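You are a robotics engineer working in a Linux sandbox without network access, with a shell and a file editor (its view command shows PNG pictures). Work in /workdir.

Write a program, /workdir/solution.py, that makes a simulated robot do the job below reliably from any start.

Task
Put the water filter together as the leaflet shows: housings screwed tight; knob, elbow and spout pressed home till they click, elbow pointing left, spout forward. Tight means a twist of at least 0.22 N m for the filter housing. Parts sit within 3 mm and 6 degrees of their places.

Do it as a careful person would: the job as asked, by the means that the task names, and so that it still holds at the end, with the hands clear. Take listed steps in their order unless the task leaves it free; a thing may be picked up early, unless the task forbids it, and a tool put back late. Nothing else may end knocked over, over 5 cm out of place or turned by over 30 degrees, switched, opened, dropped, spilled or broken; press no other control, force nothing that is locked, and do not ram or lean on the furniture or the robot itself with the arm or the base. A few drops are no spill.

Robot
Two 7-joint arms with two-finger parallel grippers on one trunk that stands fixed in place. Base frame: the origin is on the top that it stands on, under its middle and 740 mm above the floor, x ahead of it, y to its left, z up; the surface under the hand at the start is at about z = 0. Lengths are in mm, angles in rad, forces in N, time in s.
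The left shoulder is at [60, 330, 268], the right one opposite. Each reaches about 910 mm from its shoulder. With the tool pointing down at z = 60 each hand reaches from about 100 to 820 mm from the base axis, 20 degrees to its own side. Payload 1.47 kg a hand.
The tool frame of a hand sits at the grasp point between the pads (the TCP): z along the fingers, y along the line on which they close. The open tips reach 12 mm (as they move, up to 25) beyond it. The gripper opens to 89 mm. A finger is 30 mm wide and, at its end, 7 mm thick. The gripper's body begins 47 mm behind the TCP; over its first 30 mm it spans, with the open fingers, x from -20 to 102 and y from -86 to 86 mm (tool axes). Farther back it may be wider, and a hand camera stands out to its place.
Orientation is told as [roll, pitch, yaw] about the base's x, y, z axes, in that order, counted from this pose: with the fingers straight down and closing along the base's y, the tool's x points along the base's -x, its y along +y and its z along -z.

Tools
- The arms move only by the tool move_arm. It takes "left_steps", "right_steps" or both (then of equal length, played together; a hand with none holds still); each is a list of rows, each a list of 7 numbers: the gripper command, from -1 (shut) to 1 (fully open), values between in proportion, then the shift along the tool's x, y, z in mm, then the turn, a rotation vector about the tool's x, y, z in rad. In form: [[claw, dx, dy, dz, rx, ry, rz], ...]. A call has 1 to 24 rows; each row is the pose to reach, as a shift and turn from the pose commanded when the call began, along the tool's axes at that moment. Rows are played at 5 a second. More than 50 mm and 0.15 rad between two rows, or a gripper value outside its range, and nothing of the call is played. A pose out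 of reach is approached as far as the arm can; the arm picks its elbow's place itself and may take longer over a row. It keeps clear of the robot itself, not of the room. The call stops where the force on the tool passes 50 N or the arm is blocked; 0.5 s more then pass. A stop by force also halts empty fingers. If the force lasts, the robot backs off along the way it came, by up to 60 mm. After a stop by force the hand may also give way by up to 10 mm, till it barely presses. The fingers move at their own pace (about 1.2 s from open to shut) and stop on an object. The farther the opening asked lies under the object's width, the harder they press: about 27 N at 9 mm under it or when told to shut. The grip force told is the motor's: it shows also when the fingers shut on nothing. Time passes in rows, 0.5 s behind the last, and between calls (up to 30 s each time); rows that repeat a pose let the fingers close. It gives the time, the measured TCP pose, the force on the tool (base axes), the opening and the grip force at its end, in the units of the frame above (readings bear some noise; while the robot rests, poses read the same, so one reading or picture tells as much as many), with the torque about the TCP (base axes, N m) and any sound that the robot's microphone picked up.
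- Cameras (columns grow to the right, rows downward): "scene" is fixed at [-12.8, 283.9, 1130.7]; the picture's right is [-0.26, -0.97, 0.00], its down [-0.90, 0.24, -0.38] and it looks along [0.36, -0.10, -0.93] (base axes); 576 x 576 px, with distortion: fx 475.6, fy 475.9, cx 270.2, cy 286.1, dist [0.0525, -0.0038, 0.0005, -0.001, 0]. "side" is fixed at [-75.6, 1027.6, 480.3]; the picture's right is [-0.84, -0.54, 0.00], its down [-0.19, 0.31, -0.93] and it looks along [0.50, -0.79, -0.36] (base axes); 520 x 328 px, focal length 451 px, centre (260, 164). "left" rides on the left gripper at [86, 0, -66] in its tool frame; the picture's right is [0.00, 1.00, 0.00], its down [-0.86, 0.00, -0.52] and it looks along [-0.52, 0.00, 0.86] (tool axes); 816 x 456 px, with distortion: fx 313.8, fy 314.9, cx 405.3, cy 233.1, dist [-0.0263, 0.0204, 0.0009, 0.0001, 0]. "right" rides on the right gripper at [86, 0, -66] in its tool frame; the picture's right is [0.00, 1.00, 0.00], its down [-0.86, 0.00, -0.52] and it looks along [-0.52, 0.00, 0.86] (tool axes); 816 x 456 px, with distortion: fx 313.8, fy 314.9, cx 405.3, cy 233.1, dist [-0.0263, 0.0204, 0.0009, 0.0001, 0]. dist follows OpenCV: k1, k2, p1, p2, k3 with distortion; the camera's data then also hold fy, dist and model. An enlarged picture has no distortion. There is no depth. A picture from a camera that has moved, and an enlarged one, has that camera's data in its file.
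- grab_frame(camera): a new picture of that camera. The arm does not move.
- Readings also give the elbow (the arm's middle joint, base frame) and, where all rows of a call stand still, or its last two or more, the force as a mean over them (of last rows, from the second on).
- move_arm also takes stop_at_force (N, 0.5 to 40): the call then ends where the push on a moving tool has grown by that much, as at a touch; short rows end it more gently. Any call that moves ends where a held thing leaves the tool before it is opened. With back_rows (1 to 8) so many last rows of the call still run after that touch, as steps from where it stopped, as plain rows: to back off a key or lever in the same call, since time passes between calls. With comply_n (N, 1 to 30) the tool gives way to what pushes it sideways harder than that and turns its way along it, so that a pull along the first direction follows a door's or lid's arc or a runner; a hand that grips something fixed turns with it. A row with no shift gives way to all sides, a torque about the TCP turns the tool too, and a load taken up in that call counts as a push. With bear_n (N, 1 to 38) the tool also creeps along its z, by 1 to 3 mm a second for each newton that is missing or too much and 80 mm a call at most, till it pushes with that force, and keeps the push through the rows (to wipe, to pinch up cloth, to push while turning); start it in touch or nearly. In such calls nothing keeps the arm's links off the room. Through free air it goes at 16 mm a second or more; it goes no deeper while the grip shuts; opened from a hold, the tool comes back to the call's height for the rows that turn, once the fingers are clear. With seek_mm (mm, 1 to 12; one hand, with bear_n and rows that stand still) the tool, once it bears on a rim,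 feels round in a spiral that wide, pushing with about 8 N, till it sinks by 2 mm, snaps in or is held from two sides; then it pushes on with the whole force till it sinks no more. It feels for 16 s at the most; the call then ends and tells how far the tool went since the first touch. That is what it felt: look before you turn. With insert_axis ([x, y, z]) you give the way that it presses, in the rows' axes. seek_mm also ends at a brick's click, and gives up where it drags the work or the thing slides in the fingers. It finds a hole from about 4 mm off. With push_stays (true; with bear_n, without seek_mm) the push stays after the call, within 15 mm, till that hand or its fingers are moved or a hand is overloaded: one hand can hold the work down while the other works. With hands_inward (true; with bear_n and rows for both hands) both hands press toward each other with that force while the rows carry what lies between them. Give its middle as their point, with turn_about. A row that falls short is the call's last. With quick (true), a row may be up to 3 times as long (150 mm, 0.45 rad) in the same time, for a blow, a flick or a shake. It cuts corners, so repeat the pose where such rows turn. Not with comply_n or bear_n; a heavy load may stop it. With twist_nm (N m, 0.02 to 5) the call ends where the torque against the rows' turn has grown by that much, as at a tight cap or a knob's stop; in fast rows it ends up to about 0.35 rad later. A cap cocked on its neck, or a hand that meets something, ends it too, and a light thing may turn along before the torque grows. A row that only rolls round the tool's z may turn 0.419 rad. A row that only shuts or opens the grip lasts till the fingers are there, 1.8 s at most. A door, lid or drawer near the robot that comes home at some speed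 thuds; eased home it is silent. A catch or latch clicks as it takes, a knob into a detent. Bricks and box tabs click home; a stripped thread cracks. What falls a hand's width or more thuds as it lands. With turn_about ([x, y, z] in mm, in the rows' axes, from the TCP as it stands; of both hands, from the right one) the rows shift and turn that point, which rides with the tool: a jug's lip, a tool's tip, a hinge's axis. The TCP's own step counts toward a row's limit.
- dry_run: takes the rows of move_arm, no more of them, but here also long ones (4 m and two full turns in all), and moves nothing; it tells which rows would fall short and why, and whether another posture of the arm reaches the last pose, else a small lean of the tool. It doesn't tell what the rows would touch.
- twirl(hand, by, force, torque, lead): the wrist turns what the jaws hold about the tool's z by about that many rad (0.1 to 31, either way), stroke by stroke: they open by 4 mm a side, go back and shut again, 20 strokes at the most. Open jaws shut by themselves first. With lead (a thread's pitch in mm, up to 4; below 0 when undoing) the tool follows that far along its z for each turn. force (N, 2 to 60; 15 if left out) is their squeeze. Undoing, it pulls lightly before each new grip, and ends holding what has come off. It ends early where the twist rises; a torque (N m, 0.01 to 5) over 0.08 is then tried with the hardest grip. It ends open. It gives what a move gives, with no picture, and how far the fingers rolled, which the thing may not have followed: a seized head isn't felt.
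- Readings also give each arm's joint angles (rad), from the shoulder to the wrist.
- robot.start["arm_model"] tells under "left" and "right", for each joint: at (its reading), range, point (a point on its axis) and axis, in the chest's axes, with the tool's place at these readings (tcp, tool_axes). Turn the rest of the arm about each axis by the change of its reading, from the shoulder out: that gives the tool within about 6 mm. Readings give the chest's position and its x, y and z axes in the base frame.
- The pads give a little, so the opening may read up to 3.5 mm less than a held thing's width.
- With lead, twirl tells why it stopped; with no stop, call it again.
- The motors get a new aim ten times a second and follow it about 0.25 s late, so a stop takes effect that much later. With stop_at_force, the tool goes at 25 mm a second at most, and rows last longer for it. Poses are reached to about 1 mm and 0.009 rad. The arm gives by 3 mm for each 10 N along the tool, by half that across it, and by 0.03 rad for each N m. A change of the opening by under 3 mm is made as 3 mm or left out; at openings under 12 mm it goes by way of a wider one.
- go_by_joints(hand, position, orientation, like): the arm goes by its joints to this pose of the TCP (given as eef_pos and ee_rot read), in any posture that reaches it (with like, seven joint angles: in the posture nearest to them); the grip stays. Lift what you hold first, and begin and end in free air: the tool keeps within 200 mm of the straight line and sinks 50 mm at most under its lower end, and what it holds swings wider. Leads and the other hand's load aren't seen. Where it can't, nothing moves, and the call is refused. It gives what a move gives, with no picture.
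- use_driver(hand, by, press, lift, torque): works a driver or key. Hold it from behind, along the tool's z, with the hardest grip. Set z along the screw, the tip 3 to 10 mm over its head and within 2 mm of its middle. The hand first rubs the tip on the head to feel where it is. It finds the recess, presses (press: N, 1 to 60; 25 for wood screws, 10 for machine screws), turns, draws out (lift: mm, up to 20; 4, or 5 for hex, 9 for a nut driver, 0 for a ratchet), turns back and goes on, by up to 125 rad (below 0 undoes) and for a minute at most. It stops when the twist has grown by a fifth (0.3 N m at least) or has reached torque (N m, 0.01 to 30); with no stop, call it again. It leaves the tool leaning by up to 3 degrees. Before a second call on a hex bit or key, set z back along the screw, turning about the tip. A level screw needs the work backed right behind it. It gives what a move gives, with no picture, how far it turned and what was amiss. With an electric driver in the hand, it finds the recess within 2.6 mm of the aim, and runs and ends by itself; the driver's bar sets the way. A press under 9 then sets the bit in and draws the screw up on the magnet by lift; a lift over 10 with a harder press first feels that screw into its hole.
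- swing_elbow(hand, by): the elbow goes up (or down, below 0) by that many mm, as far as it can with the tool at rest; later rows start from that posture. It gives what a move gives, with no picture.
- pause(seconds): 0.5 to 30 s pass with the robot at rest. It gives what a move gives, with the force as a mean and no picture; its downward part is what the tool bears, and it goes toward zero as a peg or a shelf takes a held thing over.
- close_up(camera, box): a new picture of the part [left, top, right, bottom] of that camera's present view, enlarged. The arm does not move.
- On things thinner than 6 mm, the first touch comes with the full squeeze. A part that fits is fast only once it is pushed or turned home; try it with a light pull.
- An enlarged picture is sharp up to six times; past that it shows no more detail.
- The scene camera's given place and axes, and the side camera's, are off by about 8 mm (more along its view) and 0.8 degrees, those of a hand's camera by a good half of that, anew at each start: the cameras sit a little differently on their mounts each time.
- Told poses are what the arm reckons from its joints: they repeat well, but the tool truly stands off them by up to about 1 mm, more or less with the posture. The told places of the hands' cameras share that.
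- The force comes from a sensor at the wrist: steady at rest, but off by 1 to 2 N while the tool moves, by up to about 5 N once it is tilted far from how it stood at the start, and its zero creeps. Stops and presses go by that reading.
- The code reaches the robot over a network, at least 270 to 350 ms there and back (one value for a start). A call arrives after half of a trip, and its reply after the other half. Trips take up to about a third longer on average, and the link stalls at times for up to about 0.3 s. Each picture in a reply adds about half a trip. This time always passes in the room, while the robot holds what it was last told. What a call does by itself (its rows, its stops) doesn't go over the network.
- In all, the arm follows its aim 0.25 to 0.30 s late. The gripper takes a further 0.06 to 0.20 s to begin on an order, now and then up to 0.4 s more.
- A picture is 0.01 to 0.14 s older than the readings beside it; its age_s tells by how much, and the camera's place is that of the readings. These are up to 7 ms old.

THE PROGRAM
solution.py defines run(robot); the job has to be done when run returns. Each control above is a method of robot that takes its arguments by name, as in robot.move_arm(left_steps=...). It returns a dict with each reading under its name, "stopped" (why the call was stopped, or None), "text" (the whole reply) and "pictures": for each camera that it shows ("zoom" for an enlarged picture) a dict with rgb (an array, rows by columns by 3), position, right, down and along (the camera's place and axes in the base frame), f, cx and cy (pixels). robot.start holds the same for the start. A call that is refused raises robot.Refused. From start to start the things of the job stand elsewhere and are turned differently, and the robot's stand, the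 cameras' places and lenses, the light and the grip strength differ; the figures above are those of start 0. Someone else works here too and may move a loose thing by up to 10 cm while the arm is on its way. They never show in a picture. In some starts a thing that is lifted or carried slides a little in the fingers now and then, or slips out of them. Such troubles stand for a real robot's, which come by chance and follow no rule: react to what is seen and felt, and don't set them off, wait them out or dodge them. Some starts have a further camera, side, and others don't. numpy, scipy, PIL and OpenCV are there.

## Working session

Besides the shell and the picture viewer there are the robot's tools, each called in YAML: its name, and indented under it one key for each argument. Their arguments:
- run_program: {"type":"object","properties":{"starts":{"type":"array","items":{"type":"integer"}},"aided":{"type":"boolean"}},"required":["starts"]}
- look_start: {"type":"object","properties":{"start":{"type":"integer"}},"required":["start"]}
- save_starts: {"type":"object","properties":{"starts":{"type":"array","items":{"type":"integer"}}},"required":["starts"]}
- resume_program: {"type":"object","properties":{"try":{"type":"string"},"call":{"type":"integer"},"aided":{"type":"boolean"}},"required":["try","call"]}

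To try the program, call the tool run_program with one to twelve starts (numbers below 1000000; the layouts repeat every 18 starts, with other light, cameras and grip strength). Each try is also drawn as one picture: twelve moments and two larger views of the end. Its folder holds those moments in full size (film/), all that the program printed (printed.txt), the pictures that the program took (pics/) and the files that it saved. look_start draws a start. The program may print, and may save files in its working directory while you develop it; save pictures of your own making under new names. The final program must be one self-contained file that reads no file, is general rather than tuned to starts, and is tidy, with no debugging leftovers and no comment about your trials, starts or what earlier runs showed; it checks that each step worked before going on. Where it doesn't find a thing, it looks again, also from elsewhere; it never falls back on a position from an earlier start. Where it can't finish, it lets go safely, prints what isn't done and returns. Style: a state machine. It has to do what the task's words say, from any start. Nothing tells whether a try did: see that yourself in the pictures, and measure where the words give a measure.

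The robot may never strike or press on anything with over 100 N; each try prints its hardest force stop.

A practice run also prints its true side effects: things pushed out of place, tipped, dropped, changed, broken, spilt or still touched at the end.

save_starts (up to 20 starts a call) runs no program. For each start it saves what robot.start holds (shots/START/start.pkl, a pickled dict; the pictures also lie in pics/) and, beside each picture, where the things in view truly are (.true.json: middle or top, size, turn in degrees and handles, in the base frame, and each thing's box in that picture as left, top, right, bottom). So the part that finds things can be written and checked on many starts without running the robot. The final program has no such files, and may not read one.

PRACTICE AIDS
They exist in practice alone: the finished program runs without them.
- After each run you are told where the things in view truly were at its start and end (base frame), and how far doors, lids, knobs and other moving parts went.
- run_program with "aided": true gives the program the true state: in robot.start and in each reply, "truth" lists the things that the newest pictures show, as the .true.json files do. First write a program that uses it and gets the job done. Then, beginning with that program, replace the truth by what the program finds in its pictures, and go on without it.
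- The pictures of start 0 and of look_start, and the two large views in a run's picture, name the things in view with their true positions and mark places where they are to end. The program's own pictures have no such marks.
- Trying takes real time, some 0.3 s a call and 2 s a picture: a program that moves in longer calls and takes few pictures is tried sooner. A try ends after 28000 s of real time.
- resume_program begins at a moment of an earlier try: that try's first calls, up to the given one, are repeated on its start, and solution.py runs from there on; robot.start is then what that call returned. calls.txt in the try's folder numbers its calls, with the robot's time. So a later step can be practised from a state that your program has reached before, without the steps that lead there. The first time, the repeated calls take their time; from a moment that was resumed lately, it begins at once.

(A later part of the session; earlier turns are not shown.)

```bash
cd /workdir/dev; wc -l p*.py; cat b.sh; cat dbg.py; head -c 28000 pa_job.py
```

```text
    70 p1_geom.py
   119 p2_outline.py
   285 p3_view.py
   108 p4_solids.py
    62 p5_hand.py
   156 p6_things.py
   194 p7_room.py
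   228 p8_arm.py
   122 p9_plan.py
   764 pa_job.py
  2108 total
#!/bin/bash
# build solution.py ; "b.sh final" leaves the debug wrapper out
cd /workdir/dev
if [ "$1" = final ]; then cat $(LC_ALL=C ls p[0-9a-z]_*.py) > ../solution.py; else cat $(LC_ALL=C ls p[0-9a-z]_*.py) dbg.py $@ > ../solution.py; fi
python3 -m py_compile ../solution.py && wc -l ../solution.py; rm -rf ../__pycache__

# ===== DEBUG =====
import pickle,time,sys,traceback,warnings; warnings.filterwarnings('ignore','Gimbal')
np.set_printoptions(precision=1,suppress=True,linewidth=200)
DBG=dict(n=0,job=None,t0=time.process_time(),truth={},w0=time.time())
T_MAX=2300; W_MAX=80*60
class Watchdog(BaseException): pass
_print=print; _log=open('log.txt','w')
def print(*a,**k):
    k.pop('flush',None); _print(*a,file=_log,flush=True,**k)
    if a and isinstance(a[0],str) and not a[0].startswith((' ','[')) and not EXP: _print('%s#%d'%(DBG['job'].steps[0].kind.name[:4] if DBG['job'] and DBG['job'].steps else '',DBG['job'].robot.k if DBG['job'] else 0),*[str(x)[:90] for x in a])
import io,base64,zlib,os
os.makedirs('ck',exist_ok=True)
def _names():
    N={k:v for k,v in globals().items() if isinstance(v,Kind)}
    N.update({'c'+k:v for k,v in CARTRIDGES.items()}); N.update({'step%d'%i:v for i,v in enumerate(STEPS)})
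    return N
class _P(pickle.Pickler):
    def persistent_id(s,o):
        if isinstance(o,Spy): return 'robot'
        if isinstance(o,Kind) or any(o is g for g in STEPS):
            for k,v in _names().items():
                if v is o: return k
            return 'asm:'+','.join(str(i) for i,q in enumerate(STEPS) if q not in DBG['job'].steps)
        if isinstance(o,View): return 'none'
        if isinstance(o,np.ndarray) and o.ndim==3 and o.dtype==np.uint8: return 'img%d,%d'%o.shape[:2]
class _U(pickle.Unpickler):
    def find_class(s,m,n): return globals()[n] if n in globals() and isinstance(globals()[n],type) and not m.startswith(('numpy','builtins')) else super().find_class(m,n)
    def persistent_load(s,k):
        if k=='robot': return s.robot
        if k=='none': return None
        if k.startswith('img'): return np.zeros((*map(int,k[3:].split(',')),3),np.uint8)
        if k.startswith('asm'):
            if not hasattr(s,'asm'): s.asm=functools.reduce(with_part,[STEPS[int(i)] for i in k[4:].split(',') if i] if ':' in k else STEPS[:int(k[3:])],BASE)
            return s.asm
        return _names()[k]
import types
_m=types.ModuleType('solmod'); sys.modules['solmod']=_m
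for _k,_v in list(globals().items()):
    if isinstance(_v,type) and _v.__module__==__name__: _v.__module__='solmod'; setattr(_m,_k,_v)
def _save(job,st):
    try:
        b=io.BytesIO(); _P(b).dump((job,st.name)); open('ck/%d_%s.pkl'%(job.robot.k,st.name),'wb').write(zlib.compress(b.getvalue()))
    except Exception as e: print('     ck failed',e)
def _load(data,robot):
    u=_U(io.BytesIO(zlib.decompress(data))); u.robot=robot; return u.load()
def _overlay(v,items):
    im=np.ascontiguousarray(v.rgb[:,:,::-1]).copy()
    for shape,pose in items:
        for e in edges_of(shape,pose,[v],np.eye(3)):
            off,con=e.nearest(1.)
            for p,o,c,s in zip(e.pixels,off,con,e.scale):
                cv2.circle(im,tuple(int(x) for x in p*16),16,(0,255,0) if c>.5 and abs(o)<max(1.1,.5*s) else (0,0,255),-1,cv2.LINE_AA,4)
    return im
def _ps(p): return '%s %s'%(p[:3,3],np.degrees(Rotation.from_matrix(p[:3,:3]).as_euler('xyz')))
def _vd(v): return dict(jpg=cv2.imencode('.jpg',v.rgb,[cv2.IMWRITE_JPEG_QUALITY,97,cv2.IMWRITE_JPEG_SAMPLING_FACTOR,cv2.IMWRITE_JPEG_SAMPLING_FACTOR_444])[1],pose=v.pose,f=v.focal[0],fy=v.focal[1],cx=v.centre[0],cy=v.centre[1],dist=v.lens,covers=[dict(c.__dict__) for c in v.covers])
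_fit=fit
def fit(shape,start,spread,views,*a,**k):
    r=_fit(shape,start,spread,views,*a,**k)
    who=sys._getframe(1).f_code.co_name
    if who=='fit_middle': who=sys._getframe(2).f_code.co_name
    if k.get('grain',.3)<.35 and not DBG.get('quiet'):
        DBG['n']+=1; n=DBG['n']; d=inverse(start)@r.pose
        print('     fit %d %s m%.2f n%d moved %s %s -> %s'%(n,who,r.merit,r.count,r.pose[:3,3]-start[:3,3],np.degrees(start[:3,:3]@rotvec(d)),_ps(r.pose)))
        if who!='fit_mount':
            pickle.dump(dict(views=[_vd(v) for v in views],start=start,spread=spread,pose=r.pose,tool=DBG['job'].arm.pose,opening=DBG['job'].arm.opening),open('ck/f%03d.pk'%n,'wb'))
            cv2.imwrite('f%03d.jpg'%n,_overlay(views[-1],[(shape,r.pose)]),[cv2.IMWRITE_JPEG_QUALITY,85])
    return r
_survey=Room.survey
def _s(self,views,parts,step):
    DBG['s']=DBG.get('s',0)+1
    pickle.dump([_vd(v) for v in views],open('survey%d.pkl'%DBG['s'],'wb'))
    import fcntl; lk=open('/tmp/survey_lock%d'%(os.getpid()%3),'w'); fcntl.flock(lk,fcntl.LOCK_EX)
    before=list(self.things); _survey(self,views,parts,step); lk.close()
    print('     survey',DBG['s'],len(views),'views')
    for t in self.things:
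        if t in before: continue
        q=_near(t); print('     found %s %s %s %s'%(t.kind.name,_ps(t.pose),t.is_sure,q.replace('true','T')))
Room.survey=_s
_fc=Room.find_closely
def _f(self,part,views,step):
    DBG['n']+=1; n=DBG['n']; pickle.dump(dict(views=[_vd(v) for v in views],start=part.pose,kind=part.kind.name),open('ck/f%03d.pk'%n,'wb'))
    r=_fc(self,part,views,step); t=self.things[-1] if r else part
    print('     closely',n,part.kind.name,r,_ps(part.pose),'->',_ps(t.pose),_near(t))
    cv2.imwrite('f%03d.jpg'%n,np.hstack([_overlay(v.behind(self.covers(without=[t])),[(t.kind.shape,t.pose)])[:456] for v in views]))
    return r
Room.find_closely=_f
def _near(t):
    c=[(np.linalg.norm(t.middle-q['centre']),q) for q in DBG['truth'].values() if q['name'].endswith(t.kind.name)]
    if not c: return ''
    q=min(c,key=lambda x:x[0])[1]
    return 'true %s y%s t%s d%s'%(np.array(q['centre']),q.get('yaw'),q.get('tilt'),t.middle-q['centre'])
_fa=Job.find_again
def _f2(self,thing,*a,**k):
    try: _fa(self,thing,*a,**k)
    finally:
        if thing.kind in PARTS and DBG['truth']: print('       ',_near(thing))
Job.find_again=_f2
class Spy:
    def __init__(s,r): s.r=r; s.start=r.start; s.Refused=r.Refused; s.note(r.start); s.k=0
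    def note(s,rep):
        for q in rep.get('truth') or []:
            if 'centre' in q:
                for key in [k for k in DBG['truth'] if k[0]==q['name'] and (np.linalg.norm(np.subtract(k[1],q['centre']))<12 or not re.search('seal|housing',k[0]))]: del DBG['truth'][key]
                DBG['truth'][q['name'],tuple(q['centre'])]=q
    def __getattr__(s,name):
        f=getattr(s.r,name)
        def g(**k):
            s.k+=1
            try: rep=f(**k)
            except s.Refused as e:
                s.k-=1; print('     REFUSED',name,np.round(k.get('position',0)),str(e)[:160]); raise
            s.note(rep)
            heard=re.findall(r'heard: (.*)',rep['text'])
            J=DBG['job']; h=J.arm.name if J else 'left'
            man={a:b for a,b in k.items() if a in('stop_at_force','bear_n','twist_nm','seek_mm')}
            if name=='move_arm' and (man or sys._getframe(3).f_code.co_name=='tighten' or rep['stopped']) or heard or rep.get('stopped'):
                print('     #%d %s %s at %s op %.1f F%s T%s %s %s'%(s.k,name,man,np.array(rep[h+'_eef_pos']),rep[h+'_opening'],np.array(rep[h+'_wrist_force']),np.round(rep[h+'_torque'],2).tolist(),(rep['stopped'] or '')[:70],heard or ''),end='')
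                if J and J.held is not None and J.host is not None and J.place is not None and J.part.kind in HOLDERS:
                    T=frame(rep[h+'_eef_pos'],Rotation.from_euler('xyz',rep[h+'_ee_rot']).as_matrix())@DOWN
                    print(' tip',apply(inverse(J.host.pose@J.place)@T@J.held,-14*Z),end='')
                print()
            return rep
        return g
for _s_ in State:
    def _w(st):
        name='on_'+st.name.lower()
        if not hasattr(Job,name): return
        f=getattr(Job,name)
        def g(self):
            DBG['job']=self
            print('[%d t%.0f cpu%.0f] %s %s %s'%(self.robot.k,self.arm.readings['t'],time.process_time()-DBG['t0'],st.name,self.arm.name,self.steps[0].kind.name if self.steps else ''),flush=True)
            if self.arm.readings['t']>DBG.get('t_end',T_MAX) or time.time()-DBG['w0']>W_MAX: raise Watchdog()
            _save(self,st); r=f(self)
            if st is State.CARRY: print('     to',self.host.kind.name,_ps(self.host.pose@self.place))
            if r is State.APPROACH: print('     chose',self.arm.name,self.part.kind.name,_ps(self.part.pose),'grip cost',self.grip.cost,'rise',self.grip.way_out(self.part.kind).round())
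            return r
        setattr(Job,name,g)
    _w(_s_)
CK=None; EXP=None
def run(robot):
    try: _run(robot)
    except Watchdog: print('WATCHDOG')
    import resource; print('     rss',resource.getrusage(0).ru_maxrss//1000)
def _run(robot):
    spy=Spy(robot)
    if CK is None: return Job(spy).run()
    spy.k=CK[0]; job,st=_load(base64.b64decode(CK[1]),spy); DBG['job']=job
    job.arm.readings.update({k:v for k,v in robot.start.items() if k!='pictures'})
    for a in job.arms: a.aim=a.pose
    if EXP: return EXP(job)
    job.run(State[st])
def snap(job,name,around=None):
    v=job.arm.look(around); cv2.imwrite('%s.jpg'%name,v.rgb[:,:,::-1]); return v
def show(job,tag=''):
    a=job.arm; print(tag,'at',a.pose[:3,3],'op',a.opening,'gf',a.read('gripper_force'),'F',a.read('wrist_force'),'T',a.read('torque').round(2).tolist(),job.sounds)


# --------------------------------------------------------------------------------------
# The job
# --------------------------------------------------------------------------------------


class State(enum.Enum):
    CALIBRATE, SURVEY, MAKE_ROOM, INSPECT, CHOOSE, APPROACH, GRIP, DRAG, CARRY, ALIGN, TAP = range(11)
    PRESS, DROP, SLIDE, SCREW, SET_DOWN, RELEASE, VERIFY, RECOVER, GIVE_UP, PARK, DONE = range(11, 22)


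@dataclass(eq=False)
class Goal:
    """Where a part is to go, in the frame of its host: the filter, a holder or the floor."""

    kind: Kind
    places: list            # any of them will do
    entry: float            # how far above its place the part first meets the host
    fasten: State
    stop: float = 0.0       # how far above its place the hand brings it


def step(kind, seat, entry, fasten, stop=0.0):
    return Goal(kind, spins(kind, seat), entry, fasten, stop)


STEPS = [
    step(KNOB, frame((*STEM, 36)), 10, State.PRESS),
    *(step(SEAL, frame((*port, 32)), 30, State.DROP, stop=14) for port in PORTS.values()),
    *(step(CARTRIDGES[name], frame((*port, 46)), 16, State.SLIDE) for name, port in PORTS.items()),
    *(step(HOUSING, frame((*port, 36.5)), 95.5, State.SCREW) for port in PORTS.values()),
    step(ELBOW, frame((*INLET, 48)) @ turn(Z, np.pi), 14, State.PRESS),
    step(SPOUT, frame((*OUTLET, 48)) @ turn(Z, -np.pi / 2), 14, State.PRESS),
]

# Where the left hand's camera looks over the table from: x, y, z, yaw, slant; the right one's are mirrored.
STATIONS = [(300, 680, 430, 1.5, 0.3), (300, 600, 430, 1.5, 0.3), (380, 500, 430, 1.5, 0.6),
            (380, 100, 430, 1.0, 0.3), (440, 300, 430, 0.0, 0.6), (380, 200, 430, -1.0, 0.3)]
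FURTHER_STATIONS = [(240, 520, 380, 0.5, 0.3), (420, 600, 380, 0.0, 0.5), (420, 400, 400, -0.3, 0.0),
                    (280, 150, 380, -0.5, 0.3), (400, 40, 400, -0.4, 0.5)]

# The ways by which the bare base may be slid to make room for the hand; the short ones first.
SHIFTS = [0 * X] + [way * turn(Z, np.pi + angle)[:3, 0]
                    for way in (20, 30, 38) for angle in (0, 0.8, -0.8, 1.6, -1.6, 2.4, -2.4, 3.1)]


def with_part(assembly, done):
    """The filter once a step is done."""
    seat = done.places[0]
    return replace(assembly, edges=assembly.edges + moved_shape(seat, done.kind.edges if done.kind is not SEAL else []),
                   solids=assembly.solids + moved(seat, done.kind.solids))


def station_pose(arm, x, y, z, yaw, slant):
    return looking_from((x, y * arm.side, z), yaw * arm.side, slant)


def looking_from(eye, yaw, slant):
    """The tool's pose that has the camera at the eye, looking down and by slant toward the heading yaw."""
    return frame(eye) @ turn(Z, yaw + np.pi) @ turn(Y, slant) @ DOWN @ frame(-CAMERA_MOUNT[:3, 3])


class Job:
    MOST_SETBACKS = 12      # in one step
    TIGHT = 0.45            # N m
    LEAD = 0.48             # mm that a housing sinks for a rad

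    def __init__(self, robot):
        readings = dict(robot.start)
        self.robot = robot
        self.sounds = []            # of the push fits, in this step
        self.arms = [Arm(robot, name, readings, self.sounds) for name in ("left", "right")]
        cameras = [picture["position"] for name, picture in readings["pictures"].items() if name in ("scene", "side")]
        self.room = Room([post(70, 0, 330, *arm.linkage.shoulder[:2]) for arm in self.arms]
                         + [post(60, z - 60, z + 60, x, y) for x, y, z in cameras])
        self.steps = list(STEPS)    # those still to do
        self.setbacks = 0           # in this step
        self.failures = collections.Counter()       # of each arm and grip, in this step
        self.is_tight = False       # whether this step's housing was felt to be
        self.misfits = 0            # how often the part has failed to go in since it was picked up
        self.trouble = None         # where something last went wrong
        self.shift = None           # by which the base is slid, once that is decided
        self.arm = self.arms[0]     # the arm at work
        self.part = self.grip = None
        self.held = None            # the held part's pose in the tool's frame
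        self.host = self.goal = None
        self.place = None           # the one of the goal's places that was chosen

    def run(self, state=State.CALIBRATE):
        while state is not State.DONE:
            try:
                state = getattr(self, "on_" + state.name.lower())()
            except (Setback, self.robot.Refused) as setback:
                print(f"{state.name.lower()}: {setback}")
                state = {State.GIVE_UP: State.PARK, State.PARK: State.DONE}.get(state, State.RECOVER)
                self.setbacks += 1
                self.failures[self.arm, self.grip] += 1

    # ---- What is known ----

    @property
    def step(self):
        return self.steps[0]

    @property
    def seat(self):
        return self.room.base.pose @ self.step.places[0]

    def is_base_known(self):
        return self.room.base is not None and self.room.base.is_sure

    def offsets(self, pose):
        """How far a part stands beside its seat, how far above it, and by what angle it is off."""
        offset = inverse(self.seat) @ pose
        angle = np.arccos(min(offset[2, 2], 1)) if self.step.kind.is_round else np.linalg.norm(rotvec(offset))
        return np.hypot(*offset[:2, 3]), offset[2, 3], angle
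< truncated lines 291-444 >
...):
            raise Setback(f"the {self.part.kind.name} is not in the fingers")

    def carry(self, destinations):
        """Bring the part high over the first destination that has room for it."""
        for choice in destinations:
            merit, *chosen = self.best_destination(self.arm, self.grip, self.part, choice)
            if merit > -np.inf:
                self.place, self.host, self.goal = chosen
                return self.travel(self.arm, self.over_place(self.goal.entry + 55))
        raise Setback(f"there is no room for the {self.part.kind.name}")

    def sink(self, height, force):
        """Lower the part to this height above its place, or till it meets this force; tell whether it is there."""
        for margin, step in ((12, 4), (0, 1.5)):
            way = self.height_left() - height - margin
            if way > 1 and self.lower(raised(self.arm.aim, -way), force, step):
                break
        return self.height_left() < height + 2.5

    def insert(self, height):
        """Lower the part to this height above its place, feeling for the hole if it catches on the rim."""
        free = self.arm.read("wrist_force")
        if self.part.kind is not SPOUT and not self.sink(height, 5):
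            self.measure_hold()
            if self.height_left() > height + 2.5:
                self.arm.play(np.zeros((2, 6)), bear_n=9, seek_mm=4, insert_axis=(-self.arm.pose[2, :3]).tolist())
                self.arm.ease(free)
        if not self.sink(height, 7):
            raise Setback(f"the {self.part.kind.name} does not go in")

    def push_home(self, force, way):
        """Push down over this way with this force at the most, and ease off; tell whether the part has clicked."""
        free = self.arm.read("wrist_force")
        self.lower(raised(self.arm.aim, -way - 0.45 * force), force, 1.2)
        self.arm.ease(free)
        return self.is_fastened()

    def poise_over(self, point):
        """Let go of the part and bring the shut fingertips 8 mm over a point."""
        self.let_go()
        self.go(raised(self.arm.aim, 12))
        self.arm.set_opening(0)
        corners = apply(self.arm.aim, [(x, 0, tip_reach(0)) for x in (-12, 12)])
        tip = corners[corners[:, 2] < corners[:, 2].min() + 3].mean(0)
        self.go(frame(point + 8 * Z - tip) @ self.arm.aim, step=12)

    def tighten(self, zero):
        """Turn on in small steps; tell whether the twist has reached the measure."""
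        self.arm.call("pause", self.arm.aim, seconds=0.5)
        for _ in range(14):
            if self.arm.read("torque")[2] - zero > self.TIGHT:
                return True
            self.arm.play([(0, 0, 0, 0, 0, 0.025)] * 3)
        return False

    def let_go(self):
        """Open the fingers and draw them back off the part."""
        self.held = None
        if self.arm.opening < self.grip.width + SPARE - 2:
            self.arm.set_opening(self.grip.width + SPARE)
        self.go(backed(self.arm.aim, self.grip.way_out(self.part.kind)), step=12)

    # ---- Looking ----

    def look(self, arm, around=None):
        view = arm.look(around)
        return view.behind(moved(arm.pose @ self.held, self.part.kind.solids)) if self.holds(arm) else view

    def look_round(self, point, height, around=None):
        """Views of a point from up to three sides, by the arm that has the most room there."""
        covers = Solids([solid for solid in self.room.solids() if Solids([solid]).gap(point[None]) > 20])

        def poses_for(arm):
            obstacles, chosen = self.obstacles(arm, self.room.solids()), {}
            for rise, slant, yaw in itertools.product((0, 60, 120), (0.55, 0.2), all_round(12)):
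                eye = point + (height + rise) * (Z - np.tan(slant) * turn(Z, yaw)[:3, 0])
                pose = looking_from(eye, yaw, slant)
                if all(np.cos(yaw - other) < 0.1 for other in chosen) and not covers.hides(eye, point[None])[0]:
                    angles, leeway = arm.linkage.solve(pose)
                    if leeway[0] > 0.1 and arm.gaps(angles, obstacles, self.riding_points(arm))[0] > 25:
                        chosen[yaw] = pose
            return [*chosen.values()][:3]

        choice = [self.arm] if self.held is not None else sorted(self.arms, key=lambda arm: -arm.side * point[1])
        arm, poses = max(((arm, poses_for(arm)) for arm in choice), key=lambda entry: min(len(entry[1]), 2))
        self.change_to(arm)
        return self.look_from(arm, poses, around)

    def look_from(self, arm, poses, around=None):
        """Views from those of the poses that the arm can get to."""
        views = []
        for pose in poses:
            with contextlib.suppress(NoWay):
                self.travel(arm, pose)
                if not self.holds(arm) and arm.opening < 50:
                    arm.set_opening(FULL_OPENING)
                views.append(self.look(arm, around))
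        return views

    def find_again(self, thing, view, spread, least=0.33):
        """Refine a thing's pose from a close view; if the base is hardly in view it is taken to be where it was."""
        found = fit_middle(thing.kind, thing.pose, spread, [view.behind(self.room.covers(without=[thing]))])
        if thing is self.room.base and found.expected < 100 and found.count < 40:
            return
        if found.merit < least or found.pose[:3, 2] @ thing.pose[:3, 2] < 0:
            self.room.mistrust(thing)
            self.trouble = thing.middle
            raise Setback(f"the {thing.kind.name} is not where it was")
        thing.pose = found.pose

    def find_host(self, way):
        """Look at what is to take the part; it may be off by this way."""
        host = self.host
        if host.kind is HOLDER:
            view = self.look(self.arm, box_corners(host.skin.min(0) - 15, host.skin.max(0) + 15))
            self.find_again(host, view, (way, way, 2, 0, 0, 0), least=0.2)
        elif host.kind is not FLOOR:
            host.pose = levelled(host.pose)
            self.find_again(host, self.look(self.arm), (way, way, 2, 0.01, 0.01, way / 200), least=0.3)

    def measure_hold(self, slide=6.0):
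        """See how the part sits in the fingers; it may have slid or swung between them."""
        kind, pinch, tool = self.part.kind, frame(self.grip.point), self.arm.pose
        start = tool @ self.held @ pinch
        view = self.arm.look(np.r_[apply(tool @ self.held, kind.skin), apply(raised(tool @ self.held, -12), kind.skin)])
        closing = tool[:3, 1]
        level = unit(np.cross(closing, Z))
        shape, axes = moved_shape(inverse(pinch), kind.shape), np.c_[level, closing, np.cross(level, closing)]
        twist = 0 if kind.is_round else 0.08
        found = fit(shape, start, (4, 1.5, slide, 0.04, 0.1, twist), [view], axes)
        for drop in (0, 14) if found.merit < 0.45 and slide > 1 else ():
            other = fit(shape, raised(start, -drop), (7, 1.5, 10, 0.04, 0.35, twist), [view], axes)
            if other.merit > max(0.45, found.merit + 0.15) and other.count > found.count:
                found = other
        if found.merit > 0.15:
            self.held = inverse(tool) @ found.pose @ inverse(pinch)

    def sight_socket(self):
        """Hold the spout beside its socket, and measure both in one enlarged picture."""
        arm, base = self.arm, self.host
        aside = inverse(self.held)[:2, 1]
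        self.go(self.over_place(self.goal.entry + 5, beside=26 * unit(aside * np.sign(aside.sum()))))
        self.measure_hold(slide=0.3)
        spout, socket = arm.pose @ self.held, base.pose @ frame((*OUTLET, 0))
        view = arm.look(np.r_[apply(spout, box_corners((-12, -12, -14), (12, 12, 35))),
                              apply(socket, box_corners((-14, -14, 32), (14, 14, 48)))])
        level = (3, 3, 0, 0, 0, 0)
        found = fit(SOCKET, socket, level, [view.behind(moved(spout, SPOUT.solids))], grain=0.2)
        if found.merit > 0.25:
            base.pose = found.pose @ inverse(socket) @ base.pose
        found = fit(SPOUT.shape, spout, level, [view], grain=0.2)
        if found.merit > 0.25:
            self.held = inverse(arm.pose) @ found.pose

    # ---- The states ----

    def on_calibrate(self):
        """Take both arms out of the way, and see how their cameras sit on the hands."""
        for arm in sorted(self.arms, key=lambda arm: -arm.pose[2, 3]):
            self.park(arm)
        for arm in self.arms:
            arm.set_opening(FULL_OPENING)
            views = []
            for station in STATIONS[-2:]:
                self.travel(arm, station_pose(arm, *station))
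                views += [arm.look(apply(arm.pose, box_corners((-16, 44 * side, -25), (16, 59 * side, 13))))
                          for side in (1, -1)]
            found = fit_mount(views, arm.opening)
            if found.merit > 0.5:
                arm.mount = found.pose
            self.park(arm)
        return State.SURVEY

    def on_survey(self):
        """Look for the filter and the parts that it still lacks: where something went wrong, then all over."""
        parts = [goal.kind for goal in self.steps[self.held is not None:]]
        needed = {self.step.kind} if self.setbacks else set(parts)
        views = []
        for stations in ([], STATIONS, FURTHER_STATIONS):
            if stations:
                for arm in sorted(self.arms, key=lambda arm: arm is not self.arm):
                    views += self.look_from(arm, [station_pose(arm, *station) for station in stations])
                    self.park(arm)
            elif self.trouble is not None:
                views += self.look_round(self.trouble, 270)
            if views:
                self.room.survey(views, parts, self.step)
                if self.is_base_known() and all(len(self.room.all(kind)) >= parts.count(kind) for kind in needed):
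                    break
        self.trouble = None
        if not self.is_base_known():
            raise Setback("the base is not to be seen")
        return State.CARRY if self.held is not None else State.MAKE_ROOM

    def on_make_room(self):
        """Decide whether the base has to be slid a little, so that the hands have room and reach for every step."""
        base = self.room.base
        if base.kind is not BASE or self.shift is not None:
            return State.INSPECT
        others = Solids(self.room.covers(without=[base]))
        shifts = [shift for shift in SHIFTS if not shift.any() or others.gap(base.skin + shift) > 5]
        has_room = functools.lru_cache(None)(lambda *shift: self.has_room(frame(shift) @ base.pose))
        shift = next((shift for reserve in (7, 0) for shift in shifts
                      if has_room(*shift) and has_room(*(shift + reserve * X))), SHIFTS[0])
        solids = self.room.solids(without=[base])
        if shift.any() and self.take_up((self.rate_pick(arm, grip, base, solids)[0], arm, grip, base, base.pose)
                                        for arm in self.arms for grip in GRIPS[BASE]):
            self.shift = shift
            return State.APPROACH
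        return State.INSPECT

    def on_inspect(self):
        """Have a close look at the step's parts where it matters how they lie and that is not sure."""
        for part in self.room.all(self.step.kind):
            if not part.is_sure:
                views = self.look_round(part.middle, 170, box_corners(part.skin.min(0) - 30, part.skin.max(0) + 30))
                if views and not self.room.find_closely(part, views, self.step):
                    self.trouble = part.middle
                    raise Setback(f"the {part.kind.name} is not where it was")
        return State.CHOOSE

    def on_choose(self):
        """Choose the part, the arm and the grip: straight to the seat if it can be, else to a better place first."""
        kind, base = self.step.kind, self.room.base
        parts, self.misfits = self.room.all(kind), 0
        for self.part in parts:
            if self.is_fastened() and self.is_placed(self.part.pose):
                self.room.things.remove(self.part)
                return self.next_step()
            if self.has_entered(self.part.pose):
                options = []
                for arm, grip in itertools.product(self.arms, GRIPS[kind]):
                    if grip.is_straight or kind is not HOUSING:
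                        merit, place = self.best_destination(arm, grip, self.part, [(base, self.step)])[:2]
                        turned = inverse(self.step.places[0]) @ place
                        pose = self.seat @ turned if kind.is_round else self.part.pose.copy()
                        pose[:3, 3] = self.part.pose[:3, 3]
                        options.append((merit - self.penalty(arm, grip), arm, grip, self.part, pose))
                if self.take_up(options):
                    return State.APPROACH
        picks = [(*self.rate_pick(arm, grip, part, self.room.solids(without=[part])), arm, grip, part)
                 for part in parts for arm in self.arms for grip in GRIPS[kind]]
        picks = sorted((pick for pick in picks if pick[0] > -np.inf), key=lambda pick: -pick[0])
        destinations = {(part, arm): self.destinations(part, arm) for *_, arm, _, part in picks}
        for stage in range(4):
            choices, options = {key: next(lists, []) for key, lists in destinations.items()}, []
            for merit, pose, arm, grip, part in picks:
                if sum(option[0] > merit + AMPLE + 9 - grip.cost for option in options) < 3:
                    options.append((merit + self.best_destination(arm, grip, part, choices[part, arm])[0],
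                                    arm, grip, part, pose))
            if self.take_up(options):
                return State.APPROACH
        for part in parts:
            self.room.mistrust(part)
            self.trouble = part.middle
        raise Setback(f"there is no room to take the {kind.name}" if parts else f"no {kind.name} is to be seen")

    def on_approach(self):
        """Come down to the part in two stages, finding it anew at each."""
        part, arm = self.part, self.arm
        twist = 0.15 if not part.kind.is_round or abs(part.pose[2, 2]) < 0.9 else 0.0
        self.trouble = part.middle
        self.travel(arm, self.grip.lookout(part.kind, part.pose))
        arm.set_opening(self.grip.width + SPARE)
        view = arm.look(box_corners(part.skin.min(0) - 15, part.skin.max(0) + 15))
        self.find_again(part, view, (10, 10, 3, 0.03, 0.03, twist))
        self.go(backed(part.pose @ self.grip.tool, self.grip.way_out(part.kind)))
        self.find_again(part, arm.look(part.skin), (4, 4, 3, 0.04, 0.04, twist / 2), least=0.28)
        return State.GRIP

    def on_grip(self):
        arm, part = self.arm, self.part
        goal = part.pose @ self.grip.tool
        self.go(backed(goal, self.grip.way_out(part.kind) - 6))
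        touched = self.lower(goal, 6, 4)
        if distance(arm.pose, goal) > 4:
            raise Setback(f"the f
```

```bash
cd /workdir/dev; sed -n 100,290p pa_job.py
```

```text
    # ---- What is known ----

    @property
    def step(self):
        return self.steps[0]

    @property
    def seat(self):
        return self.room.base.pose @ self.step.places[0]

    def is_base_known(self):
        return self.room.base is not None and self.room.base.is_sure

    def offsets(self, pose):
        """How far a part stands beside its seat, how far above it, and by what angle it is off."""
        offset = inverse(self.seat) @ pose
        angle = np.arccos(min(offset[2, 2], 1)) if self.step.kind.is_round else np.linalg.norm(rotvec(offset))
        return np.hypot(*offset[:2, 3]), offset[2, 3], angle

    def is_placed(self, pose):
        beside, above, angle = self.offsets(pose)
        return beside < 2.8 and abs(above) < (4 if self.step.fasten is State.PRESS else 2.8) and angle < 0.09

    def is_fastened(self):
        if self.step.fasten is State.PRESS:
            return self.sounds[-1:] in (["snap"], ["click"])
        return self.is_tight or self.step.fasten is not State.SCREW

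    def has_entered(self, pose):
        """Whether the fitting already guides a part at this pose."""
        beside, above, _ = self.offsets(pose)
        return self.step.kind is not SEAL and beside < 4 and -5 < above < self.step.entry - 4 and pose[2, 2] > 0.995

    def over_place(self, height, beside=(0, 0)):
        """The tool's pose that has the held part this high over its place."""
        return raised(self.host.pose @ self.place @ frame((*beside, 0)), height) @ inverse(self.held)

    def height_left(self):
        return self.arm.aim[2, 3] - self.over_place(0)[2, 3]

    def holds(self, arm):
        return arm is self.arm and self.held is not None

    def has_lost_part(self):
        return self.held is not None and abs(self.arm.opening - self.grip.width) > 4

    def obstacles(self, arm, solids):
        """What an arm has to keep clear of: these solids and the other arm, out of the way."""
        return Solids(solids + [solid for other in self.arms if other is not arm for solid in other.solids(other.parked)])

    def riding_points(self, arm):
        points = hand_skin(round(arm.opening))
        return np.r_[points, apply(self.held, self.part.kind.skin)] if self.holds(arm) else points

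    # ---- Planning ----

    def penalty(self, arm, grip):
        return 4 * self.failures[arm, grip] ** 2

    def rate_pick(self, arm, grip, part, others):
        """The merit of taking a part from among the other solids, and the part's pose that goes with it."""
        places, sights = spins(part.kind, part.pose), part.skin[::5]
        merit, index = best_place(arm, part.kind, grip, places, self.obstacles(arm, others), lambda _: sights, 110)
        return merit - self.penalty(arm, grip), places[index or 0]

    def rate_put(self, arm, grip, host, goal, others):
        """The merit of bringing a part to a goal among the other solids, and the place that goes with it."""
        places = [raised(host.pose @ place, goal.stop) for place in goal.places]
        obstacles = self.obstacles(arm, others + off_axis(host.solids, places[0]))
        marks = apply(host.pose, np.reshape(host.kind.marks, (-1, 3)))
        stroke = STROKE if goal.fasten is State.SCREW and grip.is_straight else 0.0
        merit, index = best_place(arm, goal.kind, grip, places, obstacles,
                                  lambda place: marks if len(marks) else place[None, :3, 3],
                                  goal.entry + 55 - goal.stop, stroke)
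        return merit, goal.places[index or 0]

    def ways_to_fit(self, base, goal, others):
        """The arms and grips that have room to do a step on the filter."""
        choice = [grip for grip in GRIPS[goal.kind] if grip.is_straight or goal.fasten is not State.SCREW]
        return ((arm, grip) for grip in choice for arm in self.arms
                if grip.cost < 10 and self.rate_put(arm, grip, base, goal, others)[0] > -np.inf)

    def has_room(self, pose):
        """Whether every step could be done with the base at this pose; a part in a holder has to come straight."""
        base, others = Thing(BASE, pose), self.room.fixed_solids()
        for goal in self.steps:
            parts = self.room.all(goal.kind) if goal.kind in HOLDERS else []
            if not any(all(self.rate_pick(arm, grip, part, others)[0] > -np.inf for part in parts)
                       for arm, grip in self.ways_to_fit(base, goal, others)):
                return False
            base.kind = with_part(base.kind, goal)
        return True

    def destinations(self, part, arm):
        """Lists of hosts and goals for a part: its seat, then places from which it can be taken better."""
        kind, base = part.kind, self.room.base
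        yield [(base, self.step)]
        others = self.room.solids(without=[part])
        ways = list(self.ways_to_fit(base, self.step, self.room.solids(without=[part, base])))

        def is_handy(pose):
            return any(self.rate_pick(*way, Thing(kind, pose), others)[0] > -np.inf for way in ways)

        if kind in HOLDERS:
            yield [(holder, Goal(kind, places, 14, State.SLIDE)) for holder in self.room.free_holders(part)
                   if (places := [turn(Z, yaw) for yaw in all_round(8) if is_handy(holder.pose @ turn(Z, yaw))])]
        fitters = [fitter for fitter, _ in ways] or [arm]
        spots = self.room.free_spots(part, {arm, arm if arm in fitters else fitters[0]})
        for rest in kind.rests:
            if rest[2, 2] > -0.5:
                places = [frame(spot) @ turn(Z, yaw) @ place for spot in spots for yaw in all_round(12)
                          for place in spins(kind, rest, 1 if rest[2, 2] > 0.5 else 2)]
                yield [(Thing(FLOOR, frame()), Goal(kind, places, 0, State.SET_DOWN))] if places else []

    def best_destination(self, arm, grip, part, choice):
        rated = [(*self.rate_put(arm, grip, host, goal, self.room.solids(without=[part, host])), host, goal)
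                 for host, goal in choice]
        return max(rated, key=lambda entry: entry[0], default=[-np.inf])

    def take_up(self, options):
        """Settle on the best option that an arm can get to: (merit, arm, grip, part, the part's pose).

        Tell whether there is any.
        """
        for merit, arm, grip, part, pose in sorted(options, key=lambda option: -option[0])[:8]:
            angles, leeway = arm.linkage.solve(grip.lookout(part.kind, pose))
            routes = arm.routes(arm.parked, angles[0], self.obstacles(arm, self.room.solids()), hand_skin(89))
            if merit > -np.inf and leeway[0] > 0 and any(routes):
                self.change_to(arm)
                self.grip, self.part, part.pose = grip, part, pose
                return True
        return False

    # ---- Moving ----

    def change_to(self, arm):
        if arm is not self.arm:
            self.park(self.arm)
            self.arm = arm

    def travel(self, arm, goal):
        others = [solid for other in self.arms if other is not arm for solid in other.solids()]
        arm.travel(goal, Solids(self.room.solids() + others), self.riding_points(arm))
        self.check_hold()

    def park(self, arm):
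        if distance(arm.pose, arm.parking) > 10:
            self.travel(arm, arm.parking)

    def go(self, goal, **manner):
        if stopped := self.arm.go(goal, **manner):
            raise Setback(stopped)
        self.check_hold()
        if distance(self.arm.pose, goal) > 8:
            self.arm.aim = self.arm.pose
            raise Setback(f"the {self.arm.name} arm falls short")

    def lower(self, goal, force, step):
        """Go toward the goal till the tool meets something; tell whether it did."""
        touched = self.arm.go(goal, step, stop_at_force=force)
        self.check_hold()
        return bool(touched)

    def point_home(self):
        """Turn the held part about its plug till it points the way of its place."""
        part = self.arm.pose @ self.held
        pivot, angle = frame(part[:3, 3]), rotvec(self.host.pose @ self.place @ inverse(part))[2]
        if abs(angle) > 0.025:
            self.go(pivot @ turn(Z, angle) @ inverse(pivot) @ self.arm.aim, step=2)

    def check_hold(self):
        if self.has_lost_part():
            raise Setback(f"the {self.part.kind.name} is not in the fingers")

    def carry(self, destinations):
        """Bring the part high over the first destination that has room for it."""
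        for choice in destinations:
            merit, *chosen = self.best_destination(self.arm, self.grip, self.part, choice)
            if merit > -np.inf:
                self.place, self.host, self.goal = chosen
                return self.travel(self.arm, self.over_place(self.goal.entry + 55))
        raise Setback(f"there is no room for the {self.part.kind.name}")

    def sink(self, height, force):
        """Lower the part to this height above its place, or till it meets this force; tell whether it is there."""
        for margin, step in ((12, 4), (0, 1.5)):
            way = self.height_left() - height - margin
            if way > 1 and self.lower(raised(self.arm.aim, -way), force, step):
                break
        return self.height_left() < height + 2.5
```

```bash
cd /workdir/dev; sed -n 520,764p pa_job.py
```

```text
                    options.append((merit + self.best_destination(arm, grip, part, choices[part, arm])[0],
                                    arm, grip, part, pose))
            if self.take_up(options):
                return State.APPROACH
        for part in parts:
            self.room.mistrust(part)
            self.trouble = part.middle
        raise Setback(f"there is no room to take the {kind.name}" if parts else f"no {kind.name} is to be seen")

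    def on_approach(self):
        """Come down to the part in two stages, finding it anew at each."""
        part, arm = self.part, self.arm
        twist = 0.15 if not part.kind.is_round or abs(part.pose[2, 2]) < 0.9 else 0.0
        self.trouble = part.middle
        self.travel(arm, self.grip.lookout(part.kind, part.pose))
        arm.set_opening(self.grip.width + SPARE)
        view = arm.look(box_corners(part.skin.min(0) - 15, part.skin.max(0) + 15))
        self.find_again(part, view, (10, 10, 3, 0.03, 0.03, twist))
        self.go(backed(part.pose @ self.grip.tool, self.grip.way_out(part.kind)))
        self.find_again(part, arm.look(part.skin), (4, 4, 3, 0.04, 0.04, twist / 2), least=0.28)
        return State.GRIP

    def on_grip(self):
        arm, part = self.arm, self.part
        goal = part.pose @ self.grip.tool
        self.go(backed(goal, self.grip.way_out(part.kind) - 6))
        touched = self.lower(goal, 6, 4)
        if distance(arm.pose, goal) > 4:
            raise Setback(f"the fingers do not get to the {part.kind.name}")
        if touched:
            self.go(raised(arm.aim, 0.5))
        arm.set_opening(0)
        if arm.opening > self.grip.width + 2:
            raise Setback(f"the fingers hold more than the {part.kind.name}")
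        self.held = inverse(self.grip.tool)
        self.check_hold()
        if part is self.room.base:
            return State.DRAG
        self.room.things.remove(part)
        if self.has_entered(part.pose):
            self.host, self.goal = self.room.base, self.step
            self.place = max(self.step.places, key=lambda place: (self.host.pose @ place)[:3, 0] @ part.pose[:3, 0])
            return self.step.fasten
        self.go(raised(arm.aim, 20), step=8)
        self.go(raised(arm.aim, 35))
        return State.CARRY

    def on_drag(self):
        self.go(frame(self.shift) @ self.arm.aim, step=3)
        self.let_go()
        self.go(raised(self.arm.aim, 50))
        self.host = self.room.base
        self.host.pose = frame(self.shift) @ self.host.pose
        self.find_host(12)
        return State.INSPECT

    def on_carry(self):
        """Bring the part over its seat; one that has twice failed to go in is put down, to be taken anew."""
        self.carry(itertools.islice(self.destinations(self.part, self.arm), int(self.misfits >= 2), None))
        return State.ALIGN

    def on_align(self):
        """Find the host and the part in the fingers, from high up and again just over the place."""
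        self.misfits += 1
        if self.part.kind is SPOUT and self.host.kind is not FLOOR:
            self.find_host(12)
            self.measure_hold(slide=1)
            return State.TAP
        for way, height in ((12, 12), (3, 4)):
            self.find_host(way)
            self.measure_hold()
            if self.lower(self.over_place(self.goal.entry + height), 6, 5):
                break
        return self.goal.fasten

    def on_tap(self):
        """Find the spout's hole by taps, each where it is likeliest: if slid about, the spout would swing.

        The first tap is meant for the rim, and tells how low the spout hangs in the fingers.
        """
        arm, entry, misses = self.arm, self.goal.entry, []
        self.lower(self.over_place(entry + 18, beside=(6.5, 0)), 6, 5)
        if not self.lower(self.over_place(entry - 12, beside=(6.5, 0)), 3, 1.5):
            raise Setback("the spout does not meet the rim")
        self.held = inverse(arm.pose) @ raised(arm.pose @ self.held, entry - self.height_left())
        spots = np.array(list(itertools.product(np.linspace(-5, 5, 41), repeat=2)))
        while len(misses) < 20:
            self.go(raised(arm.aim, 2.5))
            if len(misses) % 7 == 0 and self.goal is self.step:
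                self.sight_socket()
            back = inverse(self.host.pose @ self.place)
            odds = -np.sum((spots / (2.0, 1.5)) ** 2, 1)
            for tool in misses:
                apart = np.linalg.norm(spots - apply(back @ tool @ self.held, -entry * Z)[:2], axis=1)
                odds -= 4 * np.exp(-(apart / 0.9) ** 2)
            self.go(self.over_place(entry + 2, beside=spots[odds.argmax()]))
            self.sink(entry - 8, 3)
            if self.height_left() < entry - 0.8:
                self.sink(entry - 8, 6)
            if self.height_left() < entry - 4.5:
                return self.goal.fasten
            misses.append(arm.pose)
        raise Setback("the spout does not find the hole")

    def on_press(self):
        """Press the knob, elbow or spout home till it clicks: in the fingers or, if it slips in them, from above."""
        kind = self.part.kind
        self.insert(3)
        if not kind.is_round:
            self.measure_hold(slide=0.3)
            self.point_home()
        if self.push_home(17, 3) or self.push_home(24, 1) or kind is SPOUT and self.push_home(31, 1):
            return State.RELEASE
        if kind is not SPOUT:
            self.poise_over(self.seat[:3, 3] + (kind.skin[:, 2].max() + 2) * Z)
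            self.push_home(32, 11)
            self.go(raised(self.arm.aim, 10))
        return State.RELEASE

    def on_drop(self):
        """Let the seal fall round the boss, then push it down with a finger on either side."""
        self.lower(self.over_place(self.goal.stop), 4, 2)
        if self.height_left() > self.goal.stop + 8:
            raise Setback("the seal does not come down to the boss")
        astride = frame((self.host.pose @ self.place)[:3, :3] @ -self.grip.point * (1, 1, 0)) @ self.over_place(6.5)
        self.held = None
        self.arm.set_opening(15)
        self.go(raised(self.arm.aim, 26))
        self.go(raised(astride, 32))
        self.arm.set_opening(52)
        self.lower(astride, 14, 2.5)
        if self.arm.aim[2, 3] > astride[2, 3] + 4:
            raise Setback("the seal does not go down round the boss")
        return State.RELEASE

    def on_slide(self):
        """Lower a cartridge down its spigot, or a part into a holder, till it stands."""
        self.insert(2)
        if not self.lower(raised(self.arm.aim, -10), 4, 1.2):
            raise Setback(f"the {self.part.kind.name} met nothing to stand on")
        return State.RELEASE

    def on_screw(self):
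        """Set the housing on its thread, turn it down stroke by stroke, then tighten it in small steps."""
        arm = self.arm
        self.insert(9)
        self.lower(raised(arm.aim, -8), 4, 1.2)
        if not self.grip.is_straight:
            self.part.pose = arm.pose @ self.held
            self.room.things.append(self.part)
            self.let_go()
            return State.CHOOSE
        start = frame((arm.pose @ self.held)[:3, 3], levelled(self.host.pose @ self.place)[:3, :3]) @ self.grip.tool
        self.held, turned = inverse(self.grip.tool), 0.0
        while turned < 22:
            arm.set_opening(self.grip.width + 10)
            arm.aim = arm.pose
            arm.go(raised(start, -self.LEAD * min(turned, 13)))
            zero = arm.read("torque")[2]
            arm.set_opening(0)
            self.check_hold()
            before = arm.pose
            stopped = arm.play([(0, 0, self.LEAD * angle, 0, 0, angle) for angle in np.linspace(0, STROKE, 9)[1:]],
                               bear_n=4, twist_nm=0.1)
            stroke = rotvec(inverse(before) @ arm.pose)[2]
            turned += stroke
            if stopped and stroke < STROKE - 0.3:
                self.is_tight = self.tighten(zero)
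                if self.is_tight:
                    return State.RELEASE
                turned += 0.35
        raise Setback("the housing does not get tight")

    def on_set_down(self):
        if not self.lower(self.over_place(-22), 4, 1.5):
            raise Setback(f"the {self.part.kind.name} met nothing to stand on")
        return State.RELEASE

    def on_release(self):
        self.let_go()
        self.part.pose, self.part.is_sure = self.host.pose @ self.place, True
        self.room.things.append(self.part)
        self.go(raised(self.arm.aim, 35))
        if self.goal is self.step:
            return State.VERIFY
        self.setbacks += 1
        return State.CHOOSE if self.setbacks <= self.MOST_SETBACKS else State.GIVE_UP

    def on_verify(self):
        """See that the part sits in its place; one that does but is still loose is taken again."""
        part = self.part
        self.find_host(3)
        part.pose = self.host.pose @ self.place
        view = self.arm.look(box_corners(part.skin.min(0) - 10, part.skin.max(0) + 10))
        self.find_again(part, view, (3, 3, 5, 0.08, 0.08, 0.15 * (not part.kind.is_round)), least=0.25)
        if not self.is_placed(part.pose) or not self.is_fastened():
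            self.trouble = part.middle
            raise Setback(f"the {part.kind.name} is not home")
        self.room.things.remove(part)
        return self.next_step()

    def next_step(self):
        base = self.room.base
        base.kind = self.room.assembly = with_part(base.kind, self.steps.pop(0))
        self.setbacks, self.trouble, self.is_tight = 0, None, False
        self.sounds.clear()
        self.failures.clear()
        return State.INSPECT if self.steps else State.PARK

    def on_recover(self):
        """Get the hand clear; try again with a part that is still well held, else look at things anew."""
        arm = self.arm
        if self.setbacks > self.MOST_SETBACKS:
            return State.GIVE_UP
        if self.held is not None:
            pose = arm.pose @ self.held
            if self.has_lost_part() or self.part is self.room.base or self.has_entered(pose):
                self.trouble = pose[:3, 3] * (1, 1, 0) + 20 * Z
                self.let_go()
        elif self.part and self.grip and distance(arm.pose, self.part.pose @ self.grip.tool) < 40:
            self.let_go()
        if arm.pose[2, 3] < 240:
            arm.go(raised(arm.aim, 40))
        return State.CARRY if self.held is not None and self.is_base_known() else State.SURVEY

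    def on_give_up(self):
        """Put down what is held."""
        print("Not done:", ", ".join(goal.kind.name for goal in self.steps))
        if self.held is not None:
            if not self.has_lost_part() and not self.has_entered(self.arm.pose @ self.held):
                with contextlib.suppress(Setback, self.robot.Refused):
                    self.carry(choice for choice in self.destinations(self.part, self.arm)
                               if choice and choice[0][0].kind is FLOOR)
                self.arm.go(raised(self.arm.aim, -self.arm.aim[2, 3]), step=4, stop_at_force=4)
            self.let_go()
        return State.PARK

    def on_park(self):
        for arm in self.arms:
            self.park(arm)
        return State.DONE


def run(robot):
    Job(robot).run()
```

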